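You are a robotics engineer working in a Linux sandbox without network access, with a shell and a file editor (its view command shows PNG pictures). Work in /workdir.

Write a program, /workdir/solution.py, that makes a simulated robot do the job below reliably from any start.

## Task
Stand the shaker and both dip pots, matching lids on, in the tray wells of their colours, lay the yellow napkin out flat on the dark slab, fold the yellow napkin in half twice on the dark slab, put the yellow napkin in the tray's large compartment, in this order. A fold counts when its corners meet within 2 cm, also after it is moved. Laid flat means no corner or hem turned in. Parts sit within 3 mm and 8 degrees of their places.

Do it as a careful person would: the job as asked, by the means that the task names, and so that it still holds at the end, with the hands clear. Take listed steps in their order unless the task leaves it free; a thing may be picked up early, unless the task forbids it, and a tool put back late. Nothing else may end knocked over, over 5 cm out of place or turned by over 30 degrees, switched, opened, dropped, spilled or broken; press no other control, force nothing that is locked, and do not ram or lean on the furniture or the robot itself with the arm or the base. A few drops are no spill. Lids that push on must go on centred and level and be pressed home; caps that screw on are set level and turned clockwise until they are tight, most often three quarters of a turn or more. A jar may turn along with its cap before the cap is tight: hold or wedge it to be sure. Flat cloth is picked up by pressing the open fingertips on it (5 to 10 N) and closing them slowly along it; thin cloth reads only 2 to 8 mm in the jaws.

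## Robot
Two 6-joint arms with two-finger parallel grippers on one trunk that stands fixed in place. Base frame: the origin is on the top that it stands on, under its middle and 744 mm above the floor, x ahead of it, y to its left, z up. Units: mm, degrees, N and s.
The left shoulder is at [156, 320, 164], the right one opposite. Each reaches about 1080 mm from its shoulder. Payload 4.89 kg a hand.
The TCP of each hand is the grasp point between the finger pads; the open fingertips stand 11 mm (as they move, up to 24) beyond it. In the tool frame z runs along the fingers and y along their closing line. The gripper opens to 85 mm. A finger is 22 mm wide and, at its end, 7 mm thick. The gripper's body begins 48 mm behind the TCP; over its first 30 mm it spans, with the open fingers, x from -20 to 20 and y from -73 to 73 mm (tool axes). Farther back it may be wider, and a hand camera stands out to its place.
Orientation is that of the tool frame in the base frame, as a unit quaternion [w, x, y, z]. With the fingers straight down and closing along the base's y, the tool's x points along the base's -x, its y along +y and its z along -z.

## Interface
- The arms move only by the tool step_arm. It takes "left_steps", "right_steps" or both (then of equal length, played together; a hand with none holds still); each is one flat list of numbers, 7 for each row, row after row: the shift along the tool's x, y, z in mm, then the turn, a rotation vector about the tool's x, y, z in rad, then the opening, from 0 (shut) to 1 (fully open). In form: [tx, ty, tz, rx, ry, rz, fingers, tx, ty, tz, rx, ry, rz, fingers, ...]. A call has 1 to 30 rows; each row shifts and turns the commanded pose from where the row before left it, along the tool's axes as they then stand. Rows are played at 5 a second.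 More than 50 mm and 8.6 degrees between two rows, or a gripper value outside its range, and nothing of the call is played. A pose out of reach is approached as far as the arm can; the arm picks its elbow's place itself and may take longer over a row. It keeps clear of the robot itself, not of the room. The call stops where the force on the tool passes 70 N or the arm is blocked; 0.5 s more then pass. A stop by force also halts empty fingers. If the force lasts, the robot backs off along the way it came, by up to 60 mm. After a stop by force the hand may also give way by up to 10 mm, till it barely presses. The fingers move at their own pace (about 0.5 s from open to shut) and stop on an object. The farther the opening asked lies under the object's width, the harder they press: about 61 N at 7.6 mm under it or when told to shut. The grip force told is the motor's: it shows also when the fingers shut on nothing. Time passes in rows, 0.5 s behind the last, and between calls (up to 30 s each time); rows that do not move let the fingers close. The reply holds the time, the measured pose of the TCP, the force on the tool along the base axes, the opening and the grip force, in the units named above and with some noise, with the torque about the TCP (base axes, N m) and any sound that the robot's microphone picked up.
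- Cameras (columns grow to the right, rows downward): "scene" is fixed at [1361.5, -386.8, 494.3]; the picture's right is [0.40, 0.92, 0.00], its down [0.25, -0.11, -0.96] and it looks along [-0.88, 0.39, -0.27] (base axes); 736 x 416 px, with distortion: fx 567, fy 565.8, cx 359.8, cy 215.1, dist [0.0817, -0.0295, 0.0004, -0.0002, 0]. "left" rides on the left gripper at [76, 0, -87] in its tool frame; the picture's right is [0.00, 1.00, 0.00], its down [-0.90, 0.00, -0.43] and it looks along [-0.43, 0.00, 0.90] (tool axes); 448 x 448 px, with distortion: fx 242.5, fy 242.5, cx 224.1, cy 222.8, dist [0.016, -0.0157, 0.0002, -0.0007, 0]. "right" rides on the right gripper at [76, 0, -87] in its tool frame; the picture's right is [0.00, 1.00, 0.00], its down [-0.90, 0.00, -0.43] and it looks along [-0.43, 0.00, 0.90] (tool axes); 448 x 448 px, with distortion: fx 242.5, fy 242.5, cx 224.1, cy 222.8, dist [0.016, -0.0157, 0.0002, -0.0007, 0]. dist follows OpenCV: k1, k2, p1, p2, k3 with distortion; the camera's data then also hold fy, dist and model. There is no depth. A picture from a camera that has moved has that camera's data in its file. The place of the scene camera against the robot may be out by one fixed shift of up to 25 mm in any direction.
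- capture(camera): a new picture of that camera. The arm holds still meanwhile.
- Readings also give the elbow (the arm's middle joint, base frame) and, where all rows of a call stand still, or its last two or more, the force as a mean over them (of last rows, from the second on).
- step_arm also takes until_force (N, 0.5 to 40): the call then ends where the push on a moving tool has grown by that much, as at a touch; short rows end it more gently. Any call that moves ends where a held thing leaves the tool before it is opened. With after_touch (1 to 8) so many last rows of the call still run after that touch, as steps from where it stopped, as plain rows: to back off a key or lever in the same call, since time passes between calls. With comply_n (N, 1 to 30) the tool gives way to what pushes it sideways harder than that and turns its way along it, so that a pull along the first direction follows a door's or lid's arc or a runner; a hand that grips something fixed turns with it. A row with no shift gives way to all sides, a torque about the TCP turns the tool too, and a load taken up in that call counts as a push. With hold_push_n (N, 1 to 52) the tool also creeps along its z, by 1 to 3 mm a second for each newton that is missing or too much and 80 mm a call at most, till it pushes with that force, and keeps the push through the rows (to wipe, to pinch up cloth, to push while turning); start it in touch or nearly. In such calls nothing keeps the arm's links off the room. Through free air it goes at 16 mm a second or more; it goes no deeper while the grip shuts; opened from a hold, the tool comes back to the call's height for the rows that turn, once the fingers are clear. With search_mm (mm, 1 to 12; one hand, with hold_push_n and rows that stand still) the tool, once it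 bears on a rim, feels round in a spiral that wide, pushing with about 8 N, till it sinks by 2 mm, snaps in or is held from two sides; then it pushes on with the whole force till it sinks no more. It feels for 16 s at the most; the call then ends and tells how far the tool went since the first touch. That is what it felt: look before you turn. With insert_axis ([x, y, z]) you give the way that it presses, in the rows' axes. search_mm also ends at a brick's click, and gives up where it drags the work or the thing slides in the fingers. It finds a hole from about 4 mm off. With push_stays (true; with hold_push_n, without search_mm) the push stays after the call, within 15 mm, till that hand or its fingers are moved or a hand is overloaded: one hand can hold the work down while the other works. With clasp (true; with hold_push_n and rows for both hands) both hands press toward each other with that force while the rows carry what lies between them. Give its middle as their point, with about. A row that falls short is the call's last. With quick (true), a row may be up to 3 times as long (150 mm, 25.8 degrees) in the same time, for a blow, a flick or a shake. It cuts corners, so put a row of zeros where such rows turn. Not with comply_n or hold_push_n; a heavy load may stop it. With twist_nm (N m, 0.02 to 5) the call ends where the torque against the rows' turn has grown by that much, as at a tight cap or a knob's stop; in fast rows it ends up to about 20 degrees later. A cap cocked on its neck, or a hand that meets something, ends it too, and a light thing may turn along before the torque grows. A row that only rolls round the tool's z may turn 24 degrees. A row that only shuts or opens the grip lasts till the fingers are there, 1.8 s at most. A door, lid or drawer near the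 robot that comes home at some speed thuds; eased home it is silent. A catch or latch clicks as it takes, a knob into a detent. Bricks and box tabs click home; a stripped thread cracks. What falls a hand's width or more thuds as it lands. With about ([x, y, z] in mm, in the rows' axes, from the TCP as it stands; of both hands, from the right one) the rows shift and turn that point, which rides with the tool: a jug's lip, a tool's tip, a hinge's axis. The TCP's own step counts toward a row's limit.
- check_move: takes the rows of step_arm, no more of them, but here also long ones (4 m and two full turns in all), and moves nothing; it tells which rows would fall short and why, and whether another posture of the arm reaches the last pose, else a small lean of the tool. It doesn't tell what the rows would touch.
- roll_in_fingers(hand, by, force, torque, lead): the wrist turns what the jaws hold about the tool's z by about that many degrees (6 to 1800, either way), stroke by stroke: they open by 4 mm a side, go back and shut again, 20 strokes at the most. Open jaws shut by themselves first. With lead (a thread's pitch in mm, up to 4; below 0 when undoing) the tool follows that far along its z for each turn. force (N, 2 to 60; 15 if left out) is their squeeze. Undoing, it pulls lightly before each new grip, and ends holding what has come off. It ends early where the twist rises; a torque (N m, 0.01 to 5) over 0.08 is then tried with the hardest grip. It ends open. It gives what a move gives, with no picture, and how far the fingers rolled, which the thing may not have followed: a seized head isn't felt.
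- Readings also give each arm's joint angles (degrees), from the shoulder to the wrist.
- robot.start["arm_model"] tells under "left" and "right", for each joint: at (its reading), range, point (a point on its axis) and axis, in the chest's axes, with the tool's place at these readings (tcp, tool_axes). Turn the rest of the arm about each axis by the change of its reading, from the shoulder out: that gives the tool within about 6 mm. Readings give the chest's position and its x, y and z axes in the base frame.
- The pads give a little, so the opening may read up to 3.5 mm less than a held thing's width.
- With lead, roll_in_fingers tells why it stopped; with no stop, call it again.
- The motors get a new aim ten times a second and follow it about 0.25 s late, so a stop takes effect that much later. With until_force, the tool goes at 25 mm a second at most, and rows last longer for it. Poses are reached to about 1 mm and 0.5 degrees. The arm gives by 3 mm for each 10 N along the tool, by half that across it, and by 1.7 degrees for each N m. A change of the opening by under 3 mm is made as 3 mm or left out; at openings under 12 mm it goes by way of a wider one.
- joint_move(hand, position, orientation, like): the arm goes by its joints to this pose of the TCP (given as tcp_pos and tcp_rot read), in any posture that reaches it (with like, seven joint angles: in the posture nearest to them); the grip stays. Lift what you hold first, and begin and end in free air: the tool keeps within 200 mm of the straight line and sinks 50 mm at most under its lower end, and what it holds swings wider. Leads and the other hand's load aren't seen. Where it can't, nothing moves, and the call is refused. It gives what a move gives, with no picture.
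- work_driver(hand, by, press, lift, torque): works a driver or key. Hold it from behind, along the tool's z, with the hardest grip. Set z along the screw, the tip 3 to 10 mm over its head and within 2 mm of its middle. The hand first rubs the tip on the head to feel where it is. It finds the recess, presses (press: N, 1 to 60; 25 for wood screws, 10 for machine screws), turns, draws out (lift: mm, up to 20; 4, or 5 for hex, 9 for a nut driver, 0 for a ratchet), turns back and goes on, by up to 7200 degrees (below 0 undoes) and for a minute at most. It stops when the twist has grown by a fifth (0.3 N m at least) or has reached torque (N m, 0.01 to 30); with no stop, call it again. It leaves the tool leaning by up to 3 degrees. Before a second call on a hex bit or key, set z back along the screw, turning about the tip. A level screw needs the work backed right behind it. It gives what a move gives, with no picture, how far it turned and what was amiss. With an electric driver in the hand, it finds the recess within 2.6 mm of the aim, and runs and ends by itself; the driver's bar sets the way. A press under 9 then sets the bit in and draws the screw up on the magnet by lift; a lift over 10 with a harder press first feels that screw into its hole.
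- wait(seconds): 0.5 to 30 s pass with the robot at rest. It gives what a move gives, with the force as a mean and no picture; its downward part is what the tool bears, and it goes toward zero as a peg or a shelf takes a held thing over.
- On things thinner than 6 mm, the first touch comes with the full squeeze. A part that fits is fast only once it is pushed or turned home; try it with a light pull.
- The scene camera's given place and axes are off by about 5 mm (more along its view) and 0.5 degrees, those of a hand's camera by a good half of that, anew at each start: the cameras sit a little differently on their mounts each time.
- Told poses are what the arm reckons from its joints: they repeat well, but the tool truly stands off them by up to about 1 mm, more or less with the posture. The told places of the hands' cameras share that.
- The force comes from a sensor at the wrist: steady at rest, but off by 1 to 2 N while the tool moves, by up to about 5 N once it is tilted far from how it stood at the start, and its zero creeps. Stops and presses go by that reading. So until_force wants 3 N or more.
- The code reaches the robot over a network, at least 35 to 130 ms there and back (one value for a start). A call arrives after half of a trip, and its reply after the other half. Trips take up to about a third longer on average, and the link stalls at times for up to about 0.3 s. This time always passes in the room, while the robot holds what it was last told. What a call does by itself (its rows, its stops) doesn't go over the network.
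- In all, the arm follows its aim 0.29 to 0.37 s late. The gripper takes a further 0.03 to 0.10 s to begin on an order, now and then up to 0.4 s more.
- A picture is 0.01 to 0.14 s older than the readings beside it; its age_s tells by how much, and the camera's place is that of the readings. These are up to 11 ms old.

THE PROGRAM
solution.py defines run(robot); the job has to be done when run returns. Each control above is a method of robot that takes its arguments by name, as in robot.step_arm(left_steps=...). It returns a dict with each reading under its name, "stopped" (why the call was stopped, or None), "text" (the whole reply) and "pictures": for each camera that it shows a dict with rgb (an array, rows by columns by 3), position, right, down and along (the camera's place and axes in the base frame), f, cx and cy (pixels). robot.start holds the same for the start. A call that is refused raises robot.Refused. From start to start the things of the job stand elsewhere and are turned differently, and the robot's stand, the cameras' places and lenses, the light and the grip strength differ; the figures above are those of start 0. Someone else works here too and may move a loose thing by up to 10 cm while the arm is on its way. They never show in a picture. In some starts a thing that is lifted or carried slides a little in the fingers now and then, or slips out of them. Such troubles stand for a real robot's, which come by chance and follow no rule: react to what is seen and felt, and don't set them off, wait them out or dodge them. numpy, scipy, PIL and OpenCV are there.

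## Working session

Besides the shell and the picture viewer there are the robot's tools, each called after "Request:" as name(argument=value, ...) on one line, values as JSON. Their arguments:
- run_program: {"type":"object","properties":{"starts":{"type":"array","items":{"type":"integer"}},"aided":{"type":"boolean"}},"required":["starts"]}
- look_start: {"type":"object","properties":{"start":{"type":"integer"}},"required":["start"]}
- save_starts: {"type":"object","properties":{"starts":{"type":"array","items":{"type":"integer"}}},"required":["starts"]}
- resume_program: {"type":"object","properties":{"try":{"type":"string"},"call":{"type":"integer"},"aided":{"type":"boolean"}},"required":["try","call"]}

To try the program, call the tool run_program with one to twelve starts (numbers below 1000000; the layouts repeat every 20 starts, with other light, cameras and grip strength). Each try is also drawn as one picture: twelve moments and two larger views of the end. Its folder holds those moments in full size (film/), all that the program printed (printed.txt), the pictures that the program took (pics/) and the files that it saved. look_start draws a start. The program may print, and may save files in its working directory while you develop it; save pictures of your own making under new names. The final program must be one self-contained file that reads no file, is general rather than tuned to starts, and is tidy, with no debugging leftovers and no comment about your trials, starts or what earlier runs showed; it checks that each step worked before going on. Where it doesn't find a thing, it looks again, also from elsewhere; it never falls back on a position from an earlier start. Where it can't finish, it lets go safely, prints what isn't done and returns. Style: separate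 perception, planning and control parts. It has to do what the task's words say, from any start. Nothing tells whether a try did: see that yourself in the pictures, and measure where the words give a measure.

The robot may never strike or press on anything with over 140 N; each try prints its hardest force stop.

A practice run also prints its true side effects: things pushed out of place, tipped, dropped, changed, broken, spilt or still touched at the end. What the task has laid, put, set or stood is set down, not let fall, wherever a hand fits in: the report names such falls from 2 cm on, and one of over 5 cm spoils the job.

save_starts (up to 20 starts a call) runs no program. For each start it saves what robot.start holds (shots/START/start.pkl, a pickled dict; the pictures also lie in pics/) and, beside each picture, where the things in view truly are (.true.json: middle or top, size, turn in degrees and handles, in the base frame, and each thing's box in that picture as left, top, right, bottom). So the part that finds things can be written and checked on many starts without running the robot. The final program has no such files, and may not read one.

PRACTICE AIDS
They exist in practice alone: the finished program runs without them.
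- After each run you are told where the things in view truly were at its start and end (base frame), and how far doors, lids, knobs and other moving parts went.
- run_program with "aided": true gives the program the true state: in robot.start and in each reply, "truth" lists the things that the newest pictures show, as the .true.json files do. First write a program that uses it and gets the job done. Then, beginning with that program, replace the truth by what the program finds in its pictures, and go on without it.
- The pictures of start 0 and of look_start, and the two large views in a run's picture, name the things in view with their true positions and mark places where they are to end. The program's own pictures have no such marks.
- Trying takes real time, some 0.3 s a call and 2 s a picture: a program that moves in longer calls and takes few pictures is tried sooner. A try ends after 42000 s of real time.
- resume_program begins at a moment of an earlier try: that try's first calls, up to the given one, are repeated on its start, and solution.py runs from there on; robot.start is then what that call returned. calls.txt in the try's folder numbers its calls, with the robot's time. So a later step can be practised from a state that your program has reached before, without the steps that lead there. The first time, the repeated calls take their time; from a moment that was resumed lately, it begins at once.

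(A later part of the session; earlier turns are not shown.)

```bash
cd /workdir; cat src/70_folding.py; cat src/45_drape.py
```

```text
# ======================================================================================
# The job: the napkin
# ======================================================================================

class Folding:
    """Lays the napkin out flat, folds it twice and puts it into the tray."""

    CRUMPLED, FLAT, HALVED, QUARTERED, STOWED = range(5)
    STEPS = ("napkin laid out flat", "napkin folded once", "napkin folded twice", "napkin in the tray")
    MOVES, WAYS = 30, 5

    def __init__(self, eyes):
        self.eyes, self.arms, self.site = eyes, eyes.arms, eyes.site
        self.draping = Draping(eyes.arms)
        self.stage, self.missed = self.CRUMPLED, False
        self.side, self.widest = 1.54 * self.site.slab.half, 0.0
        self.place, self.reach = self.site.slab.centre, 225
        self.creases, self.tip, self.flattenings = [], 0.0, 0

    def run(self):
        """Returns the steps that are not done."""
        for moves_left in range(self.MOVES, -1, -1):
            try:
                napkin = self.inspect()
                if self.stage == self.STOWED or not moves_left:
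                    break
                self.advance(napkin)
            except Trouble as trouble:
                print("Trouble: %s." % trouble)
                self.arms.let_go()
                self.arms.planner.unreached.clear()
        return self.STEPS[self.stage:]

    def inspect(self):
        """Sees how far the napkin has got. A step back is believed only after a second look."""
        if self.stage == self.QUARTERED:
            self.eyes.check_tray()
        for wider in (1.0, 1.2):
            napkin = self.eyes.see_napkin(self.place, wider * self.reach)
            if self.judge(napkin) >= self.stage:
                break
        if self.judge(napkin) > self.stage == self.CRUMPLED:
            self.side = 1.016 * np.sqrt(napkin.area)
        self.stage = self.judge(napkin)
        self.creases = [*self.creases, self.site.slab.yaw][:np.clip(self.stage - self.FLAT, 0, 2)]
        return napkin

    def judge(self, napkin):
        _, _, *sides = napkin.box(0)
        short, long = np.sort(sides) / self.side
        neat = napkin.area > 0.885 * np.prod(sides) and short > 0.46
        if short > 0.9 and (neat if self.stage >= self.FLAT else self.laid_out(napkin)):
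            return self.FLAT
        if self.stage >= self.FLAT and neat and short < 0.55 and long > 0.92:
            return self.HALVED
        if self.stage >= self.HALVED and neat and long < 0.56:
            return self.STOWED if self.site.tray.compartment.beyond(napkin.outline).max() < 4 else self.QUARTERED
        return self.CRUMPLED

    def laid_out(self, napkin):
        """Whether the napkin lies flat on the slab. The more often it has been laid out, the wider the limits."""
        on_slab = self.site.slab.beyond(napkin.outline).max() < 14 * np.clip(self.flattenings, 1, 3)
        return on_slab and napkin.is_flat(max(self.flattenings / 3, 1))

    def sheets(self, napkin):
        """The napkin's rectangle, for each side by which it can be scooped up next."""
        if self.stage == self.FLAT:
            return [Sheet.of(napkin, self.site.slab.yaw, self.side)]
        if self.stage == self.HALVED:
            return [Sheet.of(napkin, self.creases[0] - 90 * crease, self.side, 1, crease) for crease in (1, -1)]
        return [Sheet.of(napkin, self.creases[0] + 180, self.side, 2, np.sign(wrap(self.creases[0] - self.creases[1])))]

    def moves(self, napkin):
        """The moves that would bring the napkin on, the best first; None for each that can't be made."""
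        planner, slab, compartment = ClothPlanner(self.eyes.planner), self.site.slab, self.site.tray.compartment
        outside = planner.part_at_brink(napkin, self.side)
        if self.stage == self.CRUMPLED:
            step, sheets = planner.flattening, [Sheet(*hem) for hem in napkin.hems(slab.yaw, self.side)]
            ready = [outside] if outside.width > 0.75 * self.side else []
        else:
            step, sheets = planner.stowing if self.stage == self.QUARTERED else planner.folding, self.sheets(napkin)
            ready = filter(planner.sticks_out, sheets)
        if not self.missed:
            yield from map(step, ready)
        if outside.width > 0.4 * self.side:
            yield planner.drawing(napkin, napkin.centre - 55 * heading(slab.yaw))
        if self.stage == self.QUARTERED and compartment.beyond(napkin.centre) < 0:
            yield planner.drawing(napkin, compartment.centre)
        else:
            yield planner.sliding(sheets, step)
        if self.stage == self.CRUMPLED and napkin.area > min(1.04 * self.widest, 0.7 * self.side ** 2):
            yield planner.spreading(napkin, self.side)
            if span(napkin.centre, slab.centre) > 45:
                yield planner.drawing(napkin, slab.centre)
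        yield planner.trailing(napkin, self.side, self.tip)

    def advance(self, napkin):
        """Makes the next move, by the first way that the arms can go."""
        for _ in range(self.WAYS):
            move = first(self.moves(napkin))
            if move is None:
                break
            try:
                self.missed = not self.draping.run(move, self.note)
            except NoWay:
                continue
            if isinstance(move, Trail):
                self.widest, self.tip = 0.0, self.tip + 90 * self.missed
            elif isinstance(move, Spread):
                self.widest = max(self.widest, napkin.area)
            return
        raise Trouble("the arms don't reach it")

    def note(self, move):
        """Keeps track of where the napkin lies after a move, which ways its creases face, and where its loosest tip is."""
        self.place = move.lay.centre
        if isinstance(move, Slide):
            self.creases = [crease + wrap(move.lay.yaw - move.grasp.yaw) for crease in self.creases]
        elif isinstance(move, Turnover):
            self.creases = [*self.creases, self.site.slab.yaw]
        elif isinstance(move, Stow):
            self.creases = [move.lay.yaw + np.sign(move.grasp.lean) * (crease - self.site.slab.yaw) for crease in self.creases]
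        else:
            self.creases = []
            self.flattenings += isinstance(move, Flatten)
        self.tip = bearing(-heading(self.creases).sum(-1)) if self.creases else move.lay.yaw + 180
        self.reach = (225, 200, 140)[len(self.creases)]


# ======================================================================================
# Planning: cloth
# ======================================================================================

# Two hands stand `half` to either side of the middle; 0 means one hand. The fingers close along the forward
# heading, `yaw`. The middle is where they meet; open, they stand `ahead` of it. `hang` is the length of cloth
# that hangs under them once it is lifted. A hand with a forward `lean` scoops the cloth up at the table's edge;
# one without comes down on it from above.
Grasp = namedtuple("Grasp", "middle yaw half opening hang ahead lean", defaults=(0, 0))
Lay = namedtuple("Lay", "end yaw centre cost")  # where the grasp's middle and the cloth's end up; 0 is the best cost
Hold = namedtuple("Hold", "side turn tilt")  # one hand's side (1 is left), and its orientation against the heading


class Sheet(namedtuple("Sheet", "centre yaw length width folds crease skew", defaults=(0, 0, 0))):
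    """The cloth as a rectangle.

    `yaw` points to the side that is to be scooped up next. The last crease lies on that side's left (1) or right (-1).
    The loose corners of the far side lie by `skew` farther to the left.
    """

    @classmethod
    def of(cls, napkin, yaw, side, folds=0, crease=0):
        """The sheet between a napkin's tips, square to the line that halves its right and its left side.

        The near tips may droop, so their places go partly by the cloth's known `side`.
        """
        axis, (far, near) = napkin.ends(yaw)
        near[:, 0] += 0.55 * (side / max(folds, 1) - (near - far)[:, 0])
        right, left = (far + near) / 2
        yaw = axis + bearing(left - right) - 90
        far, near = np.array([far, near]) @ turn(UP, yaw - axis)[:2, :2]
        centre = (far + near)[:, 0].mean() / 2 * heading(yaw) + near[:, 1].mean() * heading(yaw + 90)
        skew = (far - near)[:, 1] @ (0.5 + 0.4 * np.array([crease, -crease]))
        return cls(centre, yaw, (near - far)[:, 0].mean(), np.ptp(near[:, 1]), folds, crease, skew)

    @property
    def overhang(self):
        """How far the near side is to stick out over the table's edge; the fewer its layers, the sooner it droops."""
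        return 28.0 if self.folds else 24.0

    def place(self, back, left):
        """The place so far behind the near side's middle, and to its left."""
        return self.centre + (self.length / 2 - back) * heading(self.yaw) + left * heading(self.yaw + 90)


class Move(namedtuple("Move", "grasp lay leans holds worth", defaults=(None, -np.inf))):
    """One move of the cloth. Its stances are rows of x, y, z, yaw, half, forward lean and opening (0 while holding)."""

    LEANS = ((0, 35), (0, 20), (0, 0))  # the choice of forward leans at the two ends of the laying, the best first
    RELEASE, AWAY = 30, (22, 26)  # the opening that lets go, and the step forward and up that follows
    PACE, SLACK = 12, 1.5  # the step of a row while it is laid, and how far each hand has come in by then

    @property
    def low(self):
        """The height at which the fingers let go."""
        return 8

    def over_grasp(self, ahead, up, opening=0.0, lean=0.0, spread=0.0):
        middle, yaw, half = self.grasp[:3]
        return [*middle + at_height(ahead * heading(yaw), up), yaw, half and half + spread, lean, opening]

    def over_end(self, ahead, up, opening=0.0, lean=0.0):
        yaw = self.grasp.yaw + wrap(self.lay.yaw - self.grasp.yaw)
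        return [*self.lay.end + at_height(ahead * heading(yaw), up), yaw, max(self.grasp.half - self.SLACK, 0), lean, opening]

    def beyond_brink(self, out, up, opening):
        """The stance with the lower fingertip so far out from the table's edge."""
        lean = self.grasp.lean
        return self.over_grasp(np.sign(lean) * (out - opening / 2 * heading(lean)[0]), up, opening, lean)

    def reaching(self):
        _, _, _, opening, _, ahead, lean = self.grasp
        hover = self.over_grasp(ahead + lean / 2, TRAVEL_HEIGHT + 20, opening, spread=15)
        if lean:
            under = 17 - opening * abs(heading(lean)[1])
            return [hover, *(self.beyond_brink(*place, opening) for place in ((50, 30), (45, under), (8, under)))]
        return [hover, self.over_grasp(ahead, 45, opening), self.over_grasp(ahead, 5, opening)]

    def taking(self):
        if self.grasp.lean:
            return [self.beyond_brink(8, 2, self.grasp.opening), self.beyond_brink(2, 4, 9)]
        return [self.over_grasp(0, 5, spread=-1.5), self.over_grasp(0, 25, spread=-1.5)]

    def leaving(self):
        (ahead, up), lean = self.AWAY, self.leans[1]
        return [self.over_end(0, self.low, self.RELEASE, lean), self.over_end(ahead, self.low + up, self.RELEASE, lean)]

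    def patting(self):
        return []

    def rising(self):
        lean = min(self.leans[1], 0)
        return [self.over_end(20 + 2 * lean, TRAVEL_HEIGHT + 20, self.RELEASE, lean)]

    def stances(self):
        begin, end, way = self.phases()
        return np.array([*begin, *way[1:-1], *end])

    def phases(self):
        """The stances of the move's beginning, of its end, and of the way from one to the other."""
        yield [*self.reaching(), *self.taking()]
        yield [*self.laying(), *self.leaving(), *self.patting(), *self.rising()]
        yield [self.taking()[-1], *self.carrying(), self.laying()[0]]

    def cloth_room(self, site):
        return np.inf

    @staticmethod
    def poses(stances, hold):
        """A hand's poses at stances, whose heights are those of the lowest corner of a fingertip."""
        stances = np.asarray(stances)
        rots = Rotation.from_euler("ZY", stances[:, [3, 5]], degrees=True).as_matrix() @ tool_rot(hold.turn, hold.tilt)
        aside = hold.side * stances[:, 4] - 8 * np.sign(hold.turn * hold.tilt)
        raised = 11 * abs(rots[:, 2, 0]) + (7 + stances[:, 6] / 2) * abs(rots[:, 2, 1])
        tips = stances[:, :3] + np.c_[(aside * heading(stances[:, 3] + 90)).T, raised]
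        return Pose(tips - tip_reach(stances[:, 6:]) * rots[..., 2], rots)

    def stations(self, stances):
        """Stances as stations for `Arms.glide`."""
        ways = [map(Pose, *self.poses(stances, hold)) for hold in self.holds.values()]
        return [{hand: (pose, stance[6]) if stance[6] else pose for hand, pose in zip(self.holds, poses)}
                for stance, *poses in zip(stances, *ways)]


class Drape(Move):
    """The cloth is lifted till it hangs, and laid down again in a forward sweep.

    It is lifted by LIFT before it travels, and arrives with its end CRUISE above the table. That end brushes the
    table for the length BRUSH while the hands sink by DIP, and is drawn on by DRAG while the rest is laid.
    """

    LIFT, CRUISE, BRUSH, DIP, DRAG = 180, 40, 110, 24, 25

    def carrying(self):
        hang, inward = self.grasp.hang, -np.sign(self.grasp.ahead + self.grasp.lean)
        lifted = self.over_grasp(inward * min(self.LIFT, hang) / 2, self.LIFT, spread=-1.5)
        return np.linspace(lifted, np.add(self.laying()[0], [0, 0, self.CRUISE - 20, 0, 0, 0, 0]), 9)

    def laying(self):
        hang, (early, late) = self.grasp.hang, self.leans
        run = hang - self.DIP + self.DRAG + self.BRUSH
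        return [self.over_end(-run - 10, hang + 20, lean=early), self.over_end(-run, hang + 2, lean=early),
                *np.linspace(self.over_end(self.BRUSH - run, hang - self.DIP, lean=early), self.over_end(-25, 23, lean=late), 3),
                self.over_end(0, self.low, lean=late)]

    def cloth_room(self, site):
        """The room that the hanging cloth leaves to things on its way."""
        things = joined(TRUNK, site.obstacles(), None if isinstance(self, Stow) else site.tray_rims())
        stances = np.array([*self.carrying()[2:], *self.laying()])
        width = max(self.grasp.half + 22, 85) * np.c_[heading(stances[:, 3] + 90).T, np.zeros(len(stances))]
        drop = np.minimum(stances[:, 2:3] - self.lay.end[2], self.grasp.hang) * UP
        strips = [(stances[:, :3] + t * width, stances[:, :3] + t * width - drop, 6) for t in np.linspace(-1, 1, 9)]
        return gap(capsules(strips), things).min()


class Spread(Drape):
    LIFT, CRUISE, BRUSH, DIP, DRAG = 80, 60, 60, 30, 0
    LEANS, AWAY, PACE = ((0, -25), (0, 0), (20, 0), (-20, -20)), (30, 2), 20


class Flatten(Spread):
    LEANS, AWAY = ((0, 30), (0, 15), (0, 0), (-20, -10)), (36, 8)


class Trail(Spread):
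    LIFT, CRUISE, DRAG = 400, 90, 50


class Stow(Drape):
    LIFT, CRUISE, BRUSH, DIP, DRAG = 230, 100, 80, 24, 12
    LEANS, AWAY = ((0, 20), (20, 20), (0, 0), (0, 35)), (30, 22)
< truncated lines 303-329 >
...g, lean)

    def carrying(self):
        angles = np.linspace(0, 180, 13)[1:-1]
        back, up = heading(angles) / np.linalg.norm(heading(angles), self.ROUNDNESS, axis=0)
        start, end = np.array([self.over_grasp(0, 8), self.over_end(0, self.low)])
        arc = (start + end + back[:, None] * (start - end)) / 2
        arc[:, 2] += self.RISE * self.grasp.hang * up
        arc[:, 5] = np.interp(angles, (0, 60, 120, 180), (self.grasp.lean, self.leans[0], *self.leans))
        return arc

    def laying(self):
        return [self.over_end(0, self.low, lean=self.leans[1])]

    def patting(self):
        """The way down onto the hem, which the fingers have bent up, and back."""
        return [self.over_end(12, up, 14, min(self.leans[1], 0)) for up in (35, 5, 25)]


class Slide(Move):
    """The fingertips rest on the cloth and draw it over the table."""

    LEANS, PACE = ((0, 0),), 6

    def taking(self):
        return self.reaching()[-1:]

    def carrying(self):
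        start, end = np.array(self.taking() + self.laying())
        swing, way = end[3] - start[3], np.linspace(start, end, 7)
        for stance, share in zip(way, np.linspace(0, 1, 7)):
            chord = share * np.sinc(share * swing / 360) / np.sinc(swing / 360) * (end - start)[:3]
            stance[:3] = start[:3] + turn(UP, (share - 1) * swing / 2) @ chord
        return way

    def laying(self):
        return [self.over_end(0, 5, self.grasp.opening)]

    def leaving(self):
        return []

    def rising(self):
        return [self.over_end(0, up, self.grasp.opening) for up in (15, 45, TRAVEL_HEIGHT + 20)]


class ClothPlanner:
    """Chooses where the napkin is gripped and laid, and with which hands in which postures."""

    ENOUGH = 16.0
    HEM_DEPTH, TIP_OPENING = 36.5, 38.0
    SCOOP_LEANS = (55, 40, 30)
    LONE_INSET, LONE_COST = 74.0, 35.0
    HEM_INSET, FOLD_INSETS, TIP_INSET, CORNER_INSET = 22.0, (20.0, 14.0), 60.0, 60.0

    def __init__(self, planner):
        self.planner, self.site = planner, planner.site

    def trailing(self, napkin, side, way):
        """The move that pinches up the top layer near the tip that lies some way, so that the napkin falls open."""
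        ways = {way: 0.1 * abs(wrap(way - 90)) for way in range(0, 360, 45)}
        hang = np.sqrt(2) * side - self.TIP_INSET
        for place, yaw in napkin.tips(way, self.TIP_INSET):
            grasps = [Grasp(self.site.ground(place), yaw + off, 0, self.TIP_OPENING, hang) for off in (0, 180)]
            trail = self._choose(Trail, grasps, self._lays(side, 0, side / 2, ways, self._near(45)))
            if trail:
                return trail
        return None

    def spreading(self, napkin, side):
        """The move that pinches the napkin up along a stretch of hem that ends in a corner.

        It is laid down so that the other hem from that corner faces the table's front edge.
        """
        edges = [edge for edge in napkin.edges(50) if 0.4 * side < span(edge.start, edge.end) < 1.08 * side and edge.square.any()]
        for edge in sorted(edges, key=lambda edge: -span(edge.start, edge.end) - 200 * edge.square.sum()):
            along = unit(edge.end - edge.start)
            insets = [np.interp(span(edge.start, edge.end), (200, 280), (32 if square else 13, 48)) for square in edge.square]
            ends = edge.start + insets[0] * along, edge.end - insets[1] * along
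            grasp = self._edge_grasp(np.mean(ends, axis=0), bearing(along) - 90, span(*ends) / 2, self.HEM_DEPTH, side)
            ways = {way + off: 0.25 * abs(off) for way in np.array([90, -90])[edge.square] for off in range(-40, 41, 10)}
            spread = self._choose(Spread, [grasp], self._lays(side, side / 2, side / 2 - self.HEM_DEPTH, ways, self._near(45)))
            if spread:
                return spread
        return None

    def flattening(self, sheet):
        """The move that scoops the napkin up by both corners of a hem and lays it out, if it can with the same face up."""
        middle, side = self._on_brink(sheet.centre, sheet.yaw), sheet.length
        ways = {way + off: 0.3 * abs(off) + 0.05 * abs(way - 180) for way in (0, 90, 180, 270) for off in (0, 5, -5)}
        lays = self._lays(side, side, side / 2 - sheet.overhang, ways, self._near(12))
        return first(self._choose(Flatten, self._scoops(middle, face, sheet.width / 2 - self.HEM_INSET, side - sheet.overhang), lays)
                     for face in (1, -1))

    def folding(self, sheet):
        """The move that turns the side that sticks out over onto the opposite one. At a pinch, one hand folds it again."""
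        ahead, options = at_height(heading(sheet.yaw), 0), []
        best = sheet.width / 2 - self.FOLD_INSETS[sheet.folds]
        narrower, lone = (best - 25, 0, 25), (0, sheet.crease * (self.LONE_INSET - sheet.width / 2), self.LONE_COST)
        for half, aside, cost in (best, 0, 0), lone if sheet.folds else narrower:
            hinge = self.site.ground(sheet.place(sheet.length / 2, aside))
            middle, centre = self._on_brink(hinge, sheet.yaw), self.site.ground(sheet.place(0.75 * sheet.length, 0))
            end = 2 * hinge - middle + sheet.skew * np.cross(UP, ahead)
            options += [(grasp, Lay(end, 2 * sheet.yaw - grasp.yaw, centre, cost)) for grasp in self._scoops(middle, -1, half, span(middle, hinge))]
        return self._choose_among(Turnover, options)

    def stowing(self, sheet):
        """The move that takes the folded napkin by its four hems and lays it in the tray.

        It is held nearer to the loose corners than to the crease, which is stiffer, so that neither side flops over.
        """
        (centre, yaw, _), hang = self.site.tray.compartment, sheet.length - sheet.overhang
        aside = sheet.crease * (self.CORNER_INSET - sheet.width / 2)
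        middle = self._on_brink(sheet.place(0, aside), sheet.yaw)
        options = [(grasp, Lay(centre + turn(UP, way) @ [hang - sheet.length / 2, face * aside, 0], way, centre, 30 - 30 * face))
                   for face in (1, -1) for grasp in self._scoops(middle, face, 0, hang) for way in yaw + np.arange(0, 360, 90)]
        return first(self._choose_among(kind, options) for kind in (Stow, TightStow))

    def part_at_brink(self, napkin, side):
        """The sheet behind the stretch of cloth that lies across the table's front edge; its width may be 0."""
        yaw = self.site.slab.yaw
        place = self._on_brink(napkin.centre, yaw)[:2] + 3 * heading(yaw)
        right, left = napkin.chord(place, heading(yaw + 90))
        return Sheet(place + (left + right) / 2 * heading(yaw + 90), yaw, side, left - right)

    def sticks_out(self, sheet):
        """Whether a sheet's side sticks out over the table's front edge as far as a scoop needs."""
        slab = self.site.slab
        ends = np.array([sheet.place(sheet.overhang, share * sheet.width) for share in (-0.4, 0.4)])
        return abs((ends - slab.centre[:2]) @ heading(slab.yaw) - self.site.brink).max() < 13

    def sliding(self, sheets, then):
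        """The move that slides the cloth till the side of one of some sheets sticks out.

        `then` plans the move to follow, which should have some reach to spare.
        """
        return first(self._choose_among(Slide, [option for sheet in sheets for option in self._slides(sheet, then, spare)])
                     for spare in (14, 0))

    def drawing(self, napkin, goal):
        """The move by which one hand draws the napkin, as it lies, till its middle is on a place."""
        way = goal[:2] - napkin.centre
        place = self.site.ground(napkin.centre + max(napkin.chord(napkin.centre, unit(way))[1] - 55, 0) * unit(way))
        grasp = Grasp(place, bearing(way) + 90, 0, 64, 0)
        return self._choose(Slide, [grasp], [Lay(place + at_height(way, 0), grasp.yaw, self.site.ground(goal), 0)])

    def _slides(self, sheet, then, spare):
        """The (grasp, lay) pairs that bring a sheet to the table's edge. While it turns, it should trail behind its crease."""
        slab, grasp, ample = self.site.slab, self._press(sheet), sheet._replace(length=sheet.length + spare)
        swing = wrap(slab.yaw - sheet.yaw)
        offset = turn(UP, swing) @ at_height(grasp.middle[:2] - sheet.centre, 0)
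        drawn = (grasp.middle - offset - slab.centre) @ slab.axes()[:, 1] + sheet.crease * sheet.length * abs(swing) / 180
        for aside in (-140, -100, -75, -50, -25, 0, 25, 50, 75, 100, 140):
            goal, on_slab = self._at_brink(sheet, drawn + aside), abs(drawn + aside) + sheet.width / 2 < slab.half
            following = abs(swing) < 135 and on_slab and then(self._at_brink(ample, drawn + aside))
            if following and then(goal):
                centre, pushed = at_height(goal.centre, self.site.level), max(-sheet.crease * aside, 0)
                yield grasp, Lay(centre + offset, grasp.yaw + swing, centre, 0.15 * abs(aside) + 0.3 * pushed - following.worth)

    def _press(self, sheet):
        """Where fingertips rest to slide a sheet: behind its hem, or on its crease, where the layers can't shift."""
        back, crease = sheet.overhang + 22, sheet.crease * (sheet.width / 2 - 8 - 6 * sheet.folds)
        place, yaw, half, opening = ((sheet.place(back, 0), 0, sheet.width / 2 - 30, 10),
                                     (sheet.place(sheet.length / 2, crease), 90 * sheet.crease, sheet.length / 2 - back, 10),
                                     (sheet.place(back + 26, crease), 0, 0, 64))[sheet.folds]
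        return Grasp(self.site.ground(place), sheet.yaw + yaw, half, opening, 0)

    def _at_brink(self, sheet, left):
        """A sheet as it lies with its side sticking out, so far to the left of the slab's middle."""
        slab = self.site.slab
        centre = slab.centre + slab.axes() @ [self.site.brink + sheet.overhang - sheet.length / 2, left, 0]
        return sheet._replace(centre=centre[:2], yaw=slab.yaw)

    def _scoops(self, middle, face, half, hang):
        """Grasps at the table's front edge, heading outward (face 1) or inward (-1)."""
        return [Grasp(middle, self.site.slab.yaw + 90 - 90 * face, half, FULL_OPENING, hang, lean=face * lean) for lean in self.SCOOP_LEANS]

    def _on_brink(self, place, yaw):
        """Where the line from a place along a heading crosses the table's front edge."""
        slab = self.site.slab
        way = (self.site.brink - (place[:2] - slab.centre[:2]) @ heading(slab.yaw)) / heading(yaw - slab.yaw)[0]
        return at_height(place[:2] + way * heading(yaw), self.site.level)

    def _edge_grasp(self, place, yaw, half, depth, length):
        """One finger pins the cloth at a depth from its edge, and the other pushes the edge up to it."""
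        opening = depth + 8
        return Grasp(self.site.ground(place - depth * heading(yaw)), yaw, half, opening, length - depth, ahead=opening / 2)

    @staticmethod
    def _near(best):
        """Places round one that lies so far ahead of the slab's middle, with their costs."""
        return {(best + ahead, left): 0.12 * np.hypot(ahead, left) for ahead in (0, 12, 24) for left in (0, 28, -28, 40, -40)}

    def _lays(self, depth, width, lead, ways, places):
        """Lays that leave a cloth of this size on the slab, its middle `lead` behind the hands.

        `ways` and `places` hold headings and places in the slab's frame, with their costs.
        """
        slab, lays = self.site.slab, []
        corners = np.array(list(itertools.product((-depth / 2, depth / 2), (-width / 2, width / 2), [0])))
        for way, place in itertools.product(ways, places):
            centre, axes = slab.centre + slab.axes() @ at_height(place, 0), turn(UP, slab.yaw + way)
            if slab.beyond(centre + corners @ axes.T).max() < -4:
                lays.append(Lay(centre + lead * axes[:, 0], slab.yaw + way, centre, ways[way] + places[place]))
        return lays

    def _choose(self, kind, grasps, lays):
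        return self._choose_among(kind, itertools.product(grasps, lays))

    def _choose_among(self, kind, options):
        """The best move of a kind with one of some (grasp, lay) pairs; None if there is none."""
        moves = [(lay.cost + 0.04 * abs(wrap(lay.yaw - grasp.yaw)) + 6 * rank - 1.5 * abs(grasp.lean), kind(grasp, lay, leans))
                 for (grasp, lay), (rank, leans) in itertools.product(options, enumerate(kind.LEANS))]
        best, most = None, -np.inf
        for cost, move in sorted(moves, key=lambda option: option[0]):
            if most > self.ENOUGH - cost - 6:
                break
            for hands in (HANDS, HANDS[::-1]) if move.grasp.half else zip(HANDS):
                worths = np.inf
                for phase in move.phases():
                    worths = np.minimum(worths, self._worths(hands, tuple(map(tuple, np.round(phase, 1)))) - cost)
                    if worths.max() <= most:
                        break
                if worths.max() > most and move.cloth_room(self.site) > 0:
                    choice, most = np.unravel_index(worths.argmax(), worths.shape), worths.max()
                    best = move._replace(holds={hand: self._holds(hands, hand)[index] for hand, index in zip(hands, choice)}, worth=most)
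        return best

    @staticmethod
    def _holds(hands, hand):
        """The holds that one of some hands, listed from left to right, can choose from."""
        return [Hold(len(hands) - 1 - 2 * hands.index(hand), *way) for way in itertools.product((90, -90), (0, 15, -15, 30, -30))]

    @functools.lru_cache(maxsize=9999)
    def _worths(self, hands, stances):
        """How well hands get through stances, with an axis for each hand's holds; minus infinity where they don't."""
        openings, rooms, links, costs = np.array(stances)[:, 6], [], [], []
        for hand in hands:
            holds = self._holds(hands, hand)
            postures = arm_joints(hand, stack([Move.poses(stances, hold) for hold in holds]))
            room = self.planner.room(hand, postures, openings, things=joined(self.site.obstacles(), self.site.tray_rims())).min(-1)
            room[(abs(np.diff(postures, axis=1)) > 100).any((1, 2))] = 0
            if len(hands) == 1 and room.max() > 1:
                room[room > 1] = np.minimum(room[room > 1], self.planner.room_from_resting(hand, postures[room > 1]))
            rooms.append(room)
            links.append([arm_shape(hand, row, openings)[1] if free > 1 else None for row, free in zip(postures, room)])
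            costs.append([(hold.tilt / 10) ** 2 for hold in holds])
        room = functools.reduce(np.minimum.outer, rooms)
        for a, b in np.argwhere(room > 1) if len(hands) == 2 else ():
            room[a, b] = min(room[a, b], mutual_room(links[0][a], links[1][b]).min(), stand_room(links[1][b], links[0][a]).min())
        return np.where(room > 1, np.minimum(room, self.ENOUGH), -np.inf) - functools.reduce(np.add.outer, np.array(costs))
```

```bash
cd /workdir; sed -n 168,205p src/45_drape.py; cat dev/naps2.py; cat dev/wp.py; python3 dev/naps2.py 043 1.2 '^in' 0:12
```

```text
    LIFT, CRUISE, DRAG = 400, 90, 50


class Stow(Drape):
    LIFT, CRUISE, BRUSH, DIP, DRAG = 230, 100, 80, 24, 12
    LEANS, AWAY = ((0, 20), (20, 20), (0, 0), (0, 35)), (30, 22)
    PEEL = 0.95  # how far the hand moves over the cloth for each mm that it rises
    low = 12

    def carrying(self):
        """It is peeled off the table, so that the raised part stands upright and can't sag to either side of the hand."""
        inward = -np.sign(self.grasp.lean) * self.PEEL
        return [*(self.over_grasp(inward * up, up) for up in (25, self.grasp.hang)), *super().carrying()]


class TightStow(Stow):
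    BRUSH, DIP, DRAG = 50, 24, 10


class Turnover(Move):
    """One end of the cloth is turned over onto the other, like a page."""

    LEANS, AWAY, SLACK = ((0, 40), (0, 25), (0, 10), (-10, 0), (-20, -10), (-30, -25)), (36, 8), 0
    RISE, ROUNDNESS = 0.82, 1.45  # the arc's height, as a share of the page's length; 1 is a triangle and 2 an ellipse

    @property
    def low(self):
        """Steep fingers stay higher, or they would drag the layers under them along as they leave."""
        return 13 - 0.12 * abs(self.leans[1])

    def over_end(self, ahead, up, opening=0.0, lean=0.0):
        """The flatter the hands end, the farther on the hem comes to lie."""
        return super().over_end(ahead + 0.1 * self.leans[1] - 1, up, opening, lean)

    def carrying(self):
        angles = np.linspace(0, 180, 13)[1:-1]
        back, up = heading(angles) / np.linalg.norm(heading(angles), self.ROUNDNESS, axis=0)
        start, end = np.array([self.over_grasp(0, 8), self.over_end(0, self.low)])
"""python3 dev/naps2.py RUN scale tagregex a:b [startregex]"""
import itertools
from naps import *
a=sys.argv+[None]; sc=float(a[2]); ims=[]; lo,hi=map(int,a[4].split(':'))
for d in sorted(glob.glob('runs/%s_*'%a[1])):
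    if a[5] and not re.search(a[5],d.split('start')[1]): continue
    ims+=[label(shot(s,c,v,sc),d.split('start')[1][-3:]+' '+c['tag']+' %d'%(100*c['truth']['yellow napkin']['lies_open'])) for s,c,v in itertools.islice(tagged(d,a[3]),lo,hi)]
mont(ims,int(1700//ims[0].shape[1]))
"""python3 dev/wp.py RUN tagregex startregex cols [size]: raw wrist pictures"""
import sys,glob,re,pickle,cv2,numpy as np
a=sys.argv; ims=[]; sz=int(a[5]) if len(a)>5 else 300
for d in sorted(glob.glob('runs/%s_*'%a[1])):
    if not re.search(a[3],d.split('start')[1]): continue
    for l in open(d+'/log.txt'):
        w=l.split()
        if w and w[0]=='tag' and re.search(a[2],w[2]):
            im=cv2.resize(np.asarray(pickle.load(open(d+'/cap%03d.pk'%int(w[1]),'rb'))['pic']['rgb'])[...,::-1],(sz,sz),interpolation=cv2.INTER_AREA)
            ims.append(cv2.putText(im,d[-3:]+' '+' '.join(w[2:]),(2,13),0,.45,(255,255,0)))
n=int(a[4]); ims+=[ims[0]*0]*(-len(ims)%n); cv2.imwrite('/tmp/m.png',np.vstack([np.hstack(ims[i:i+n]) for i in range(0,len(ims),n)]))
```

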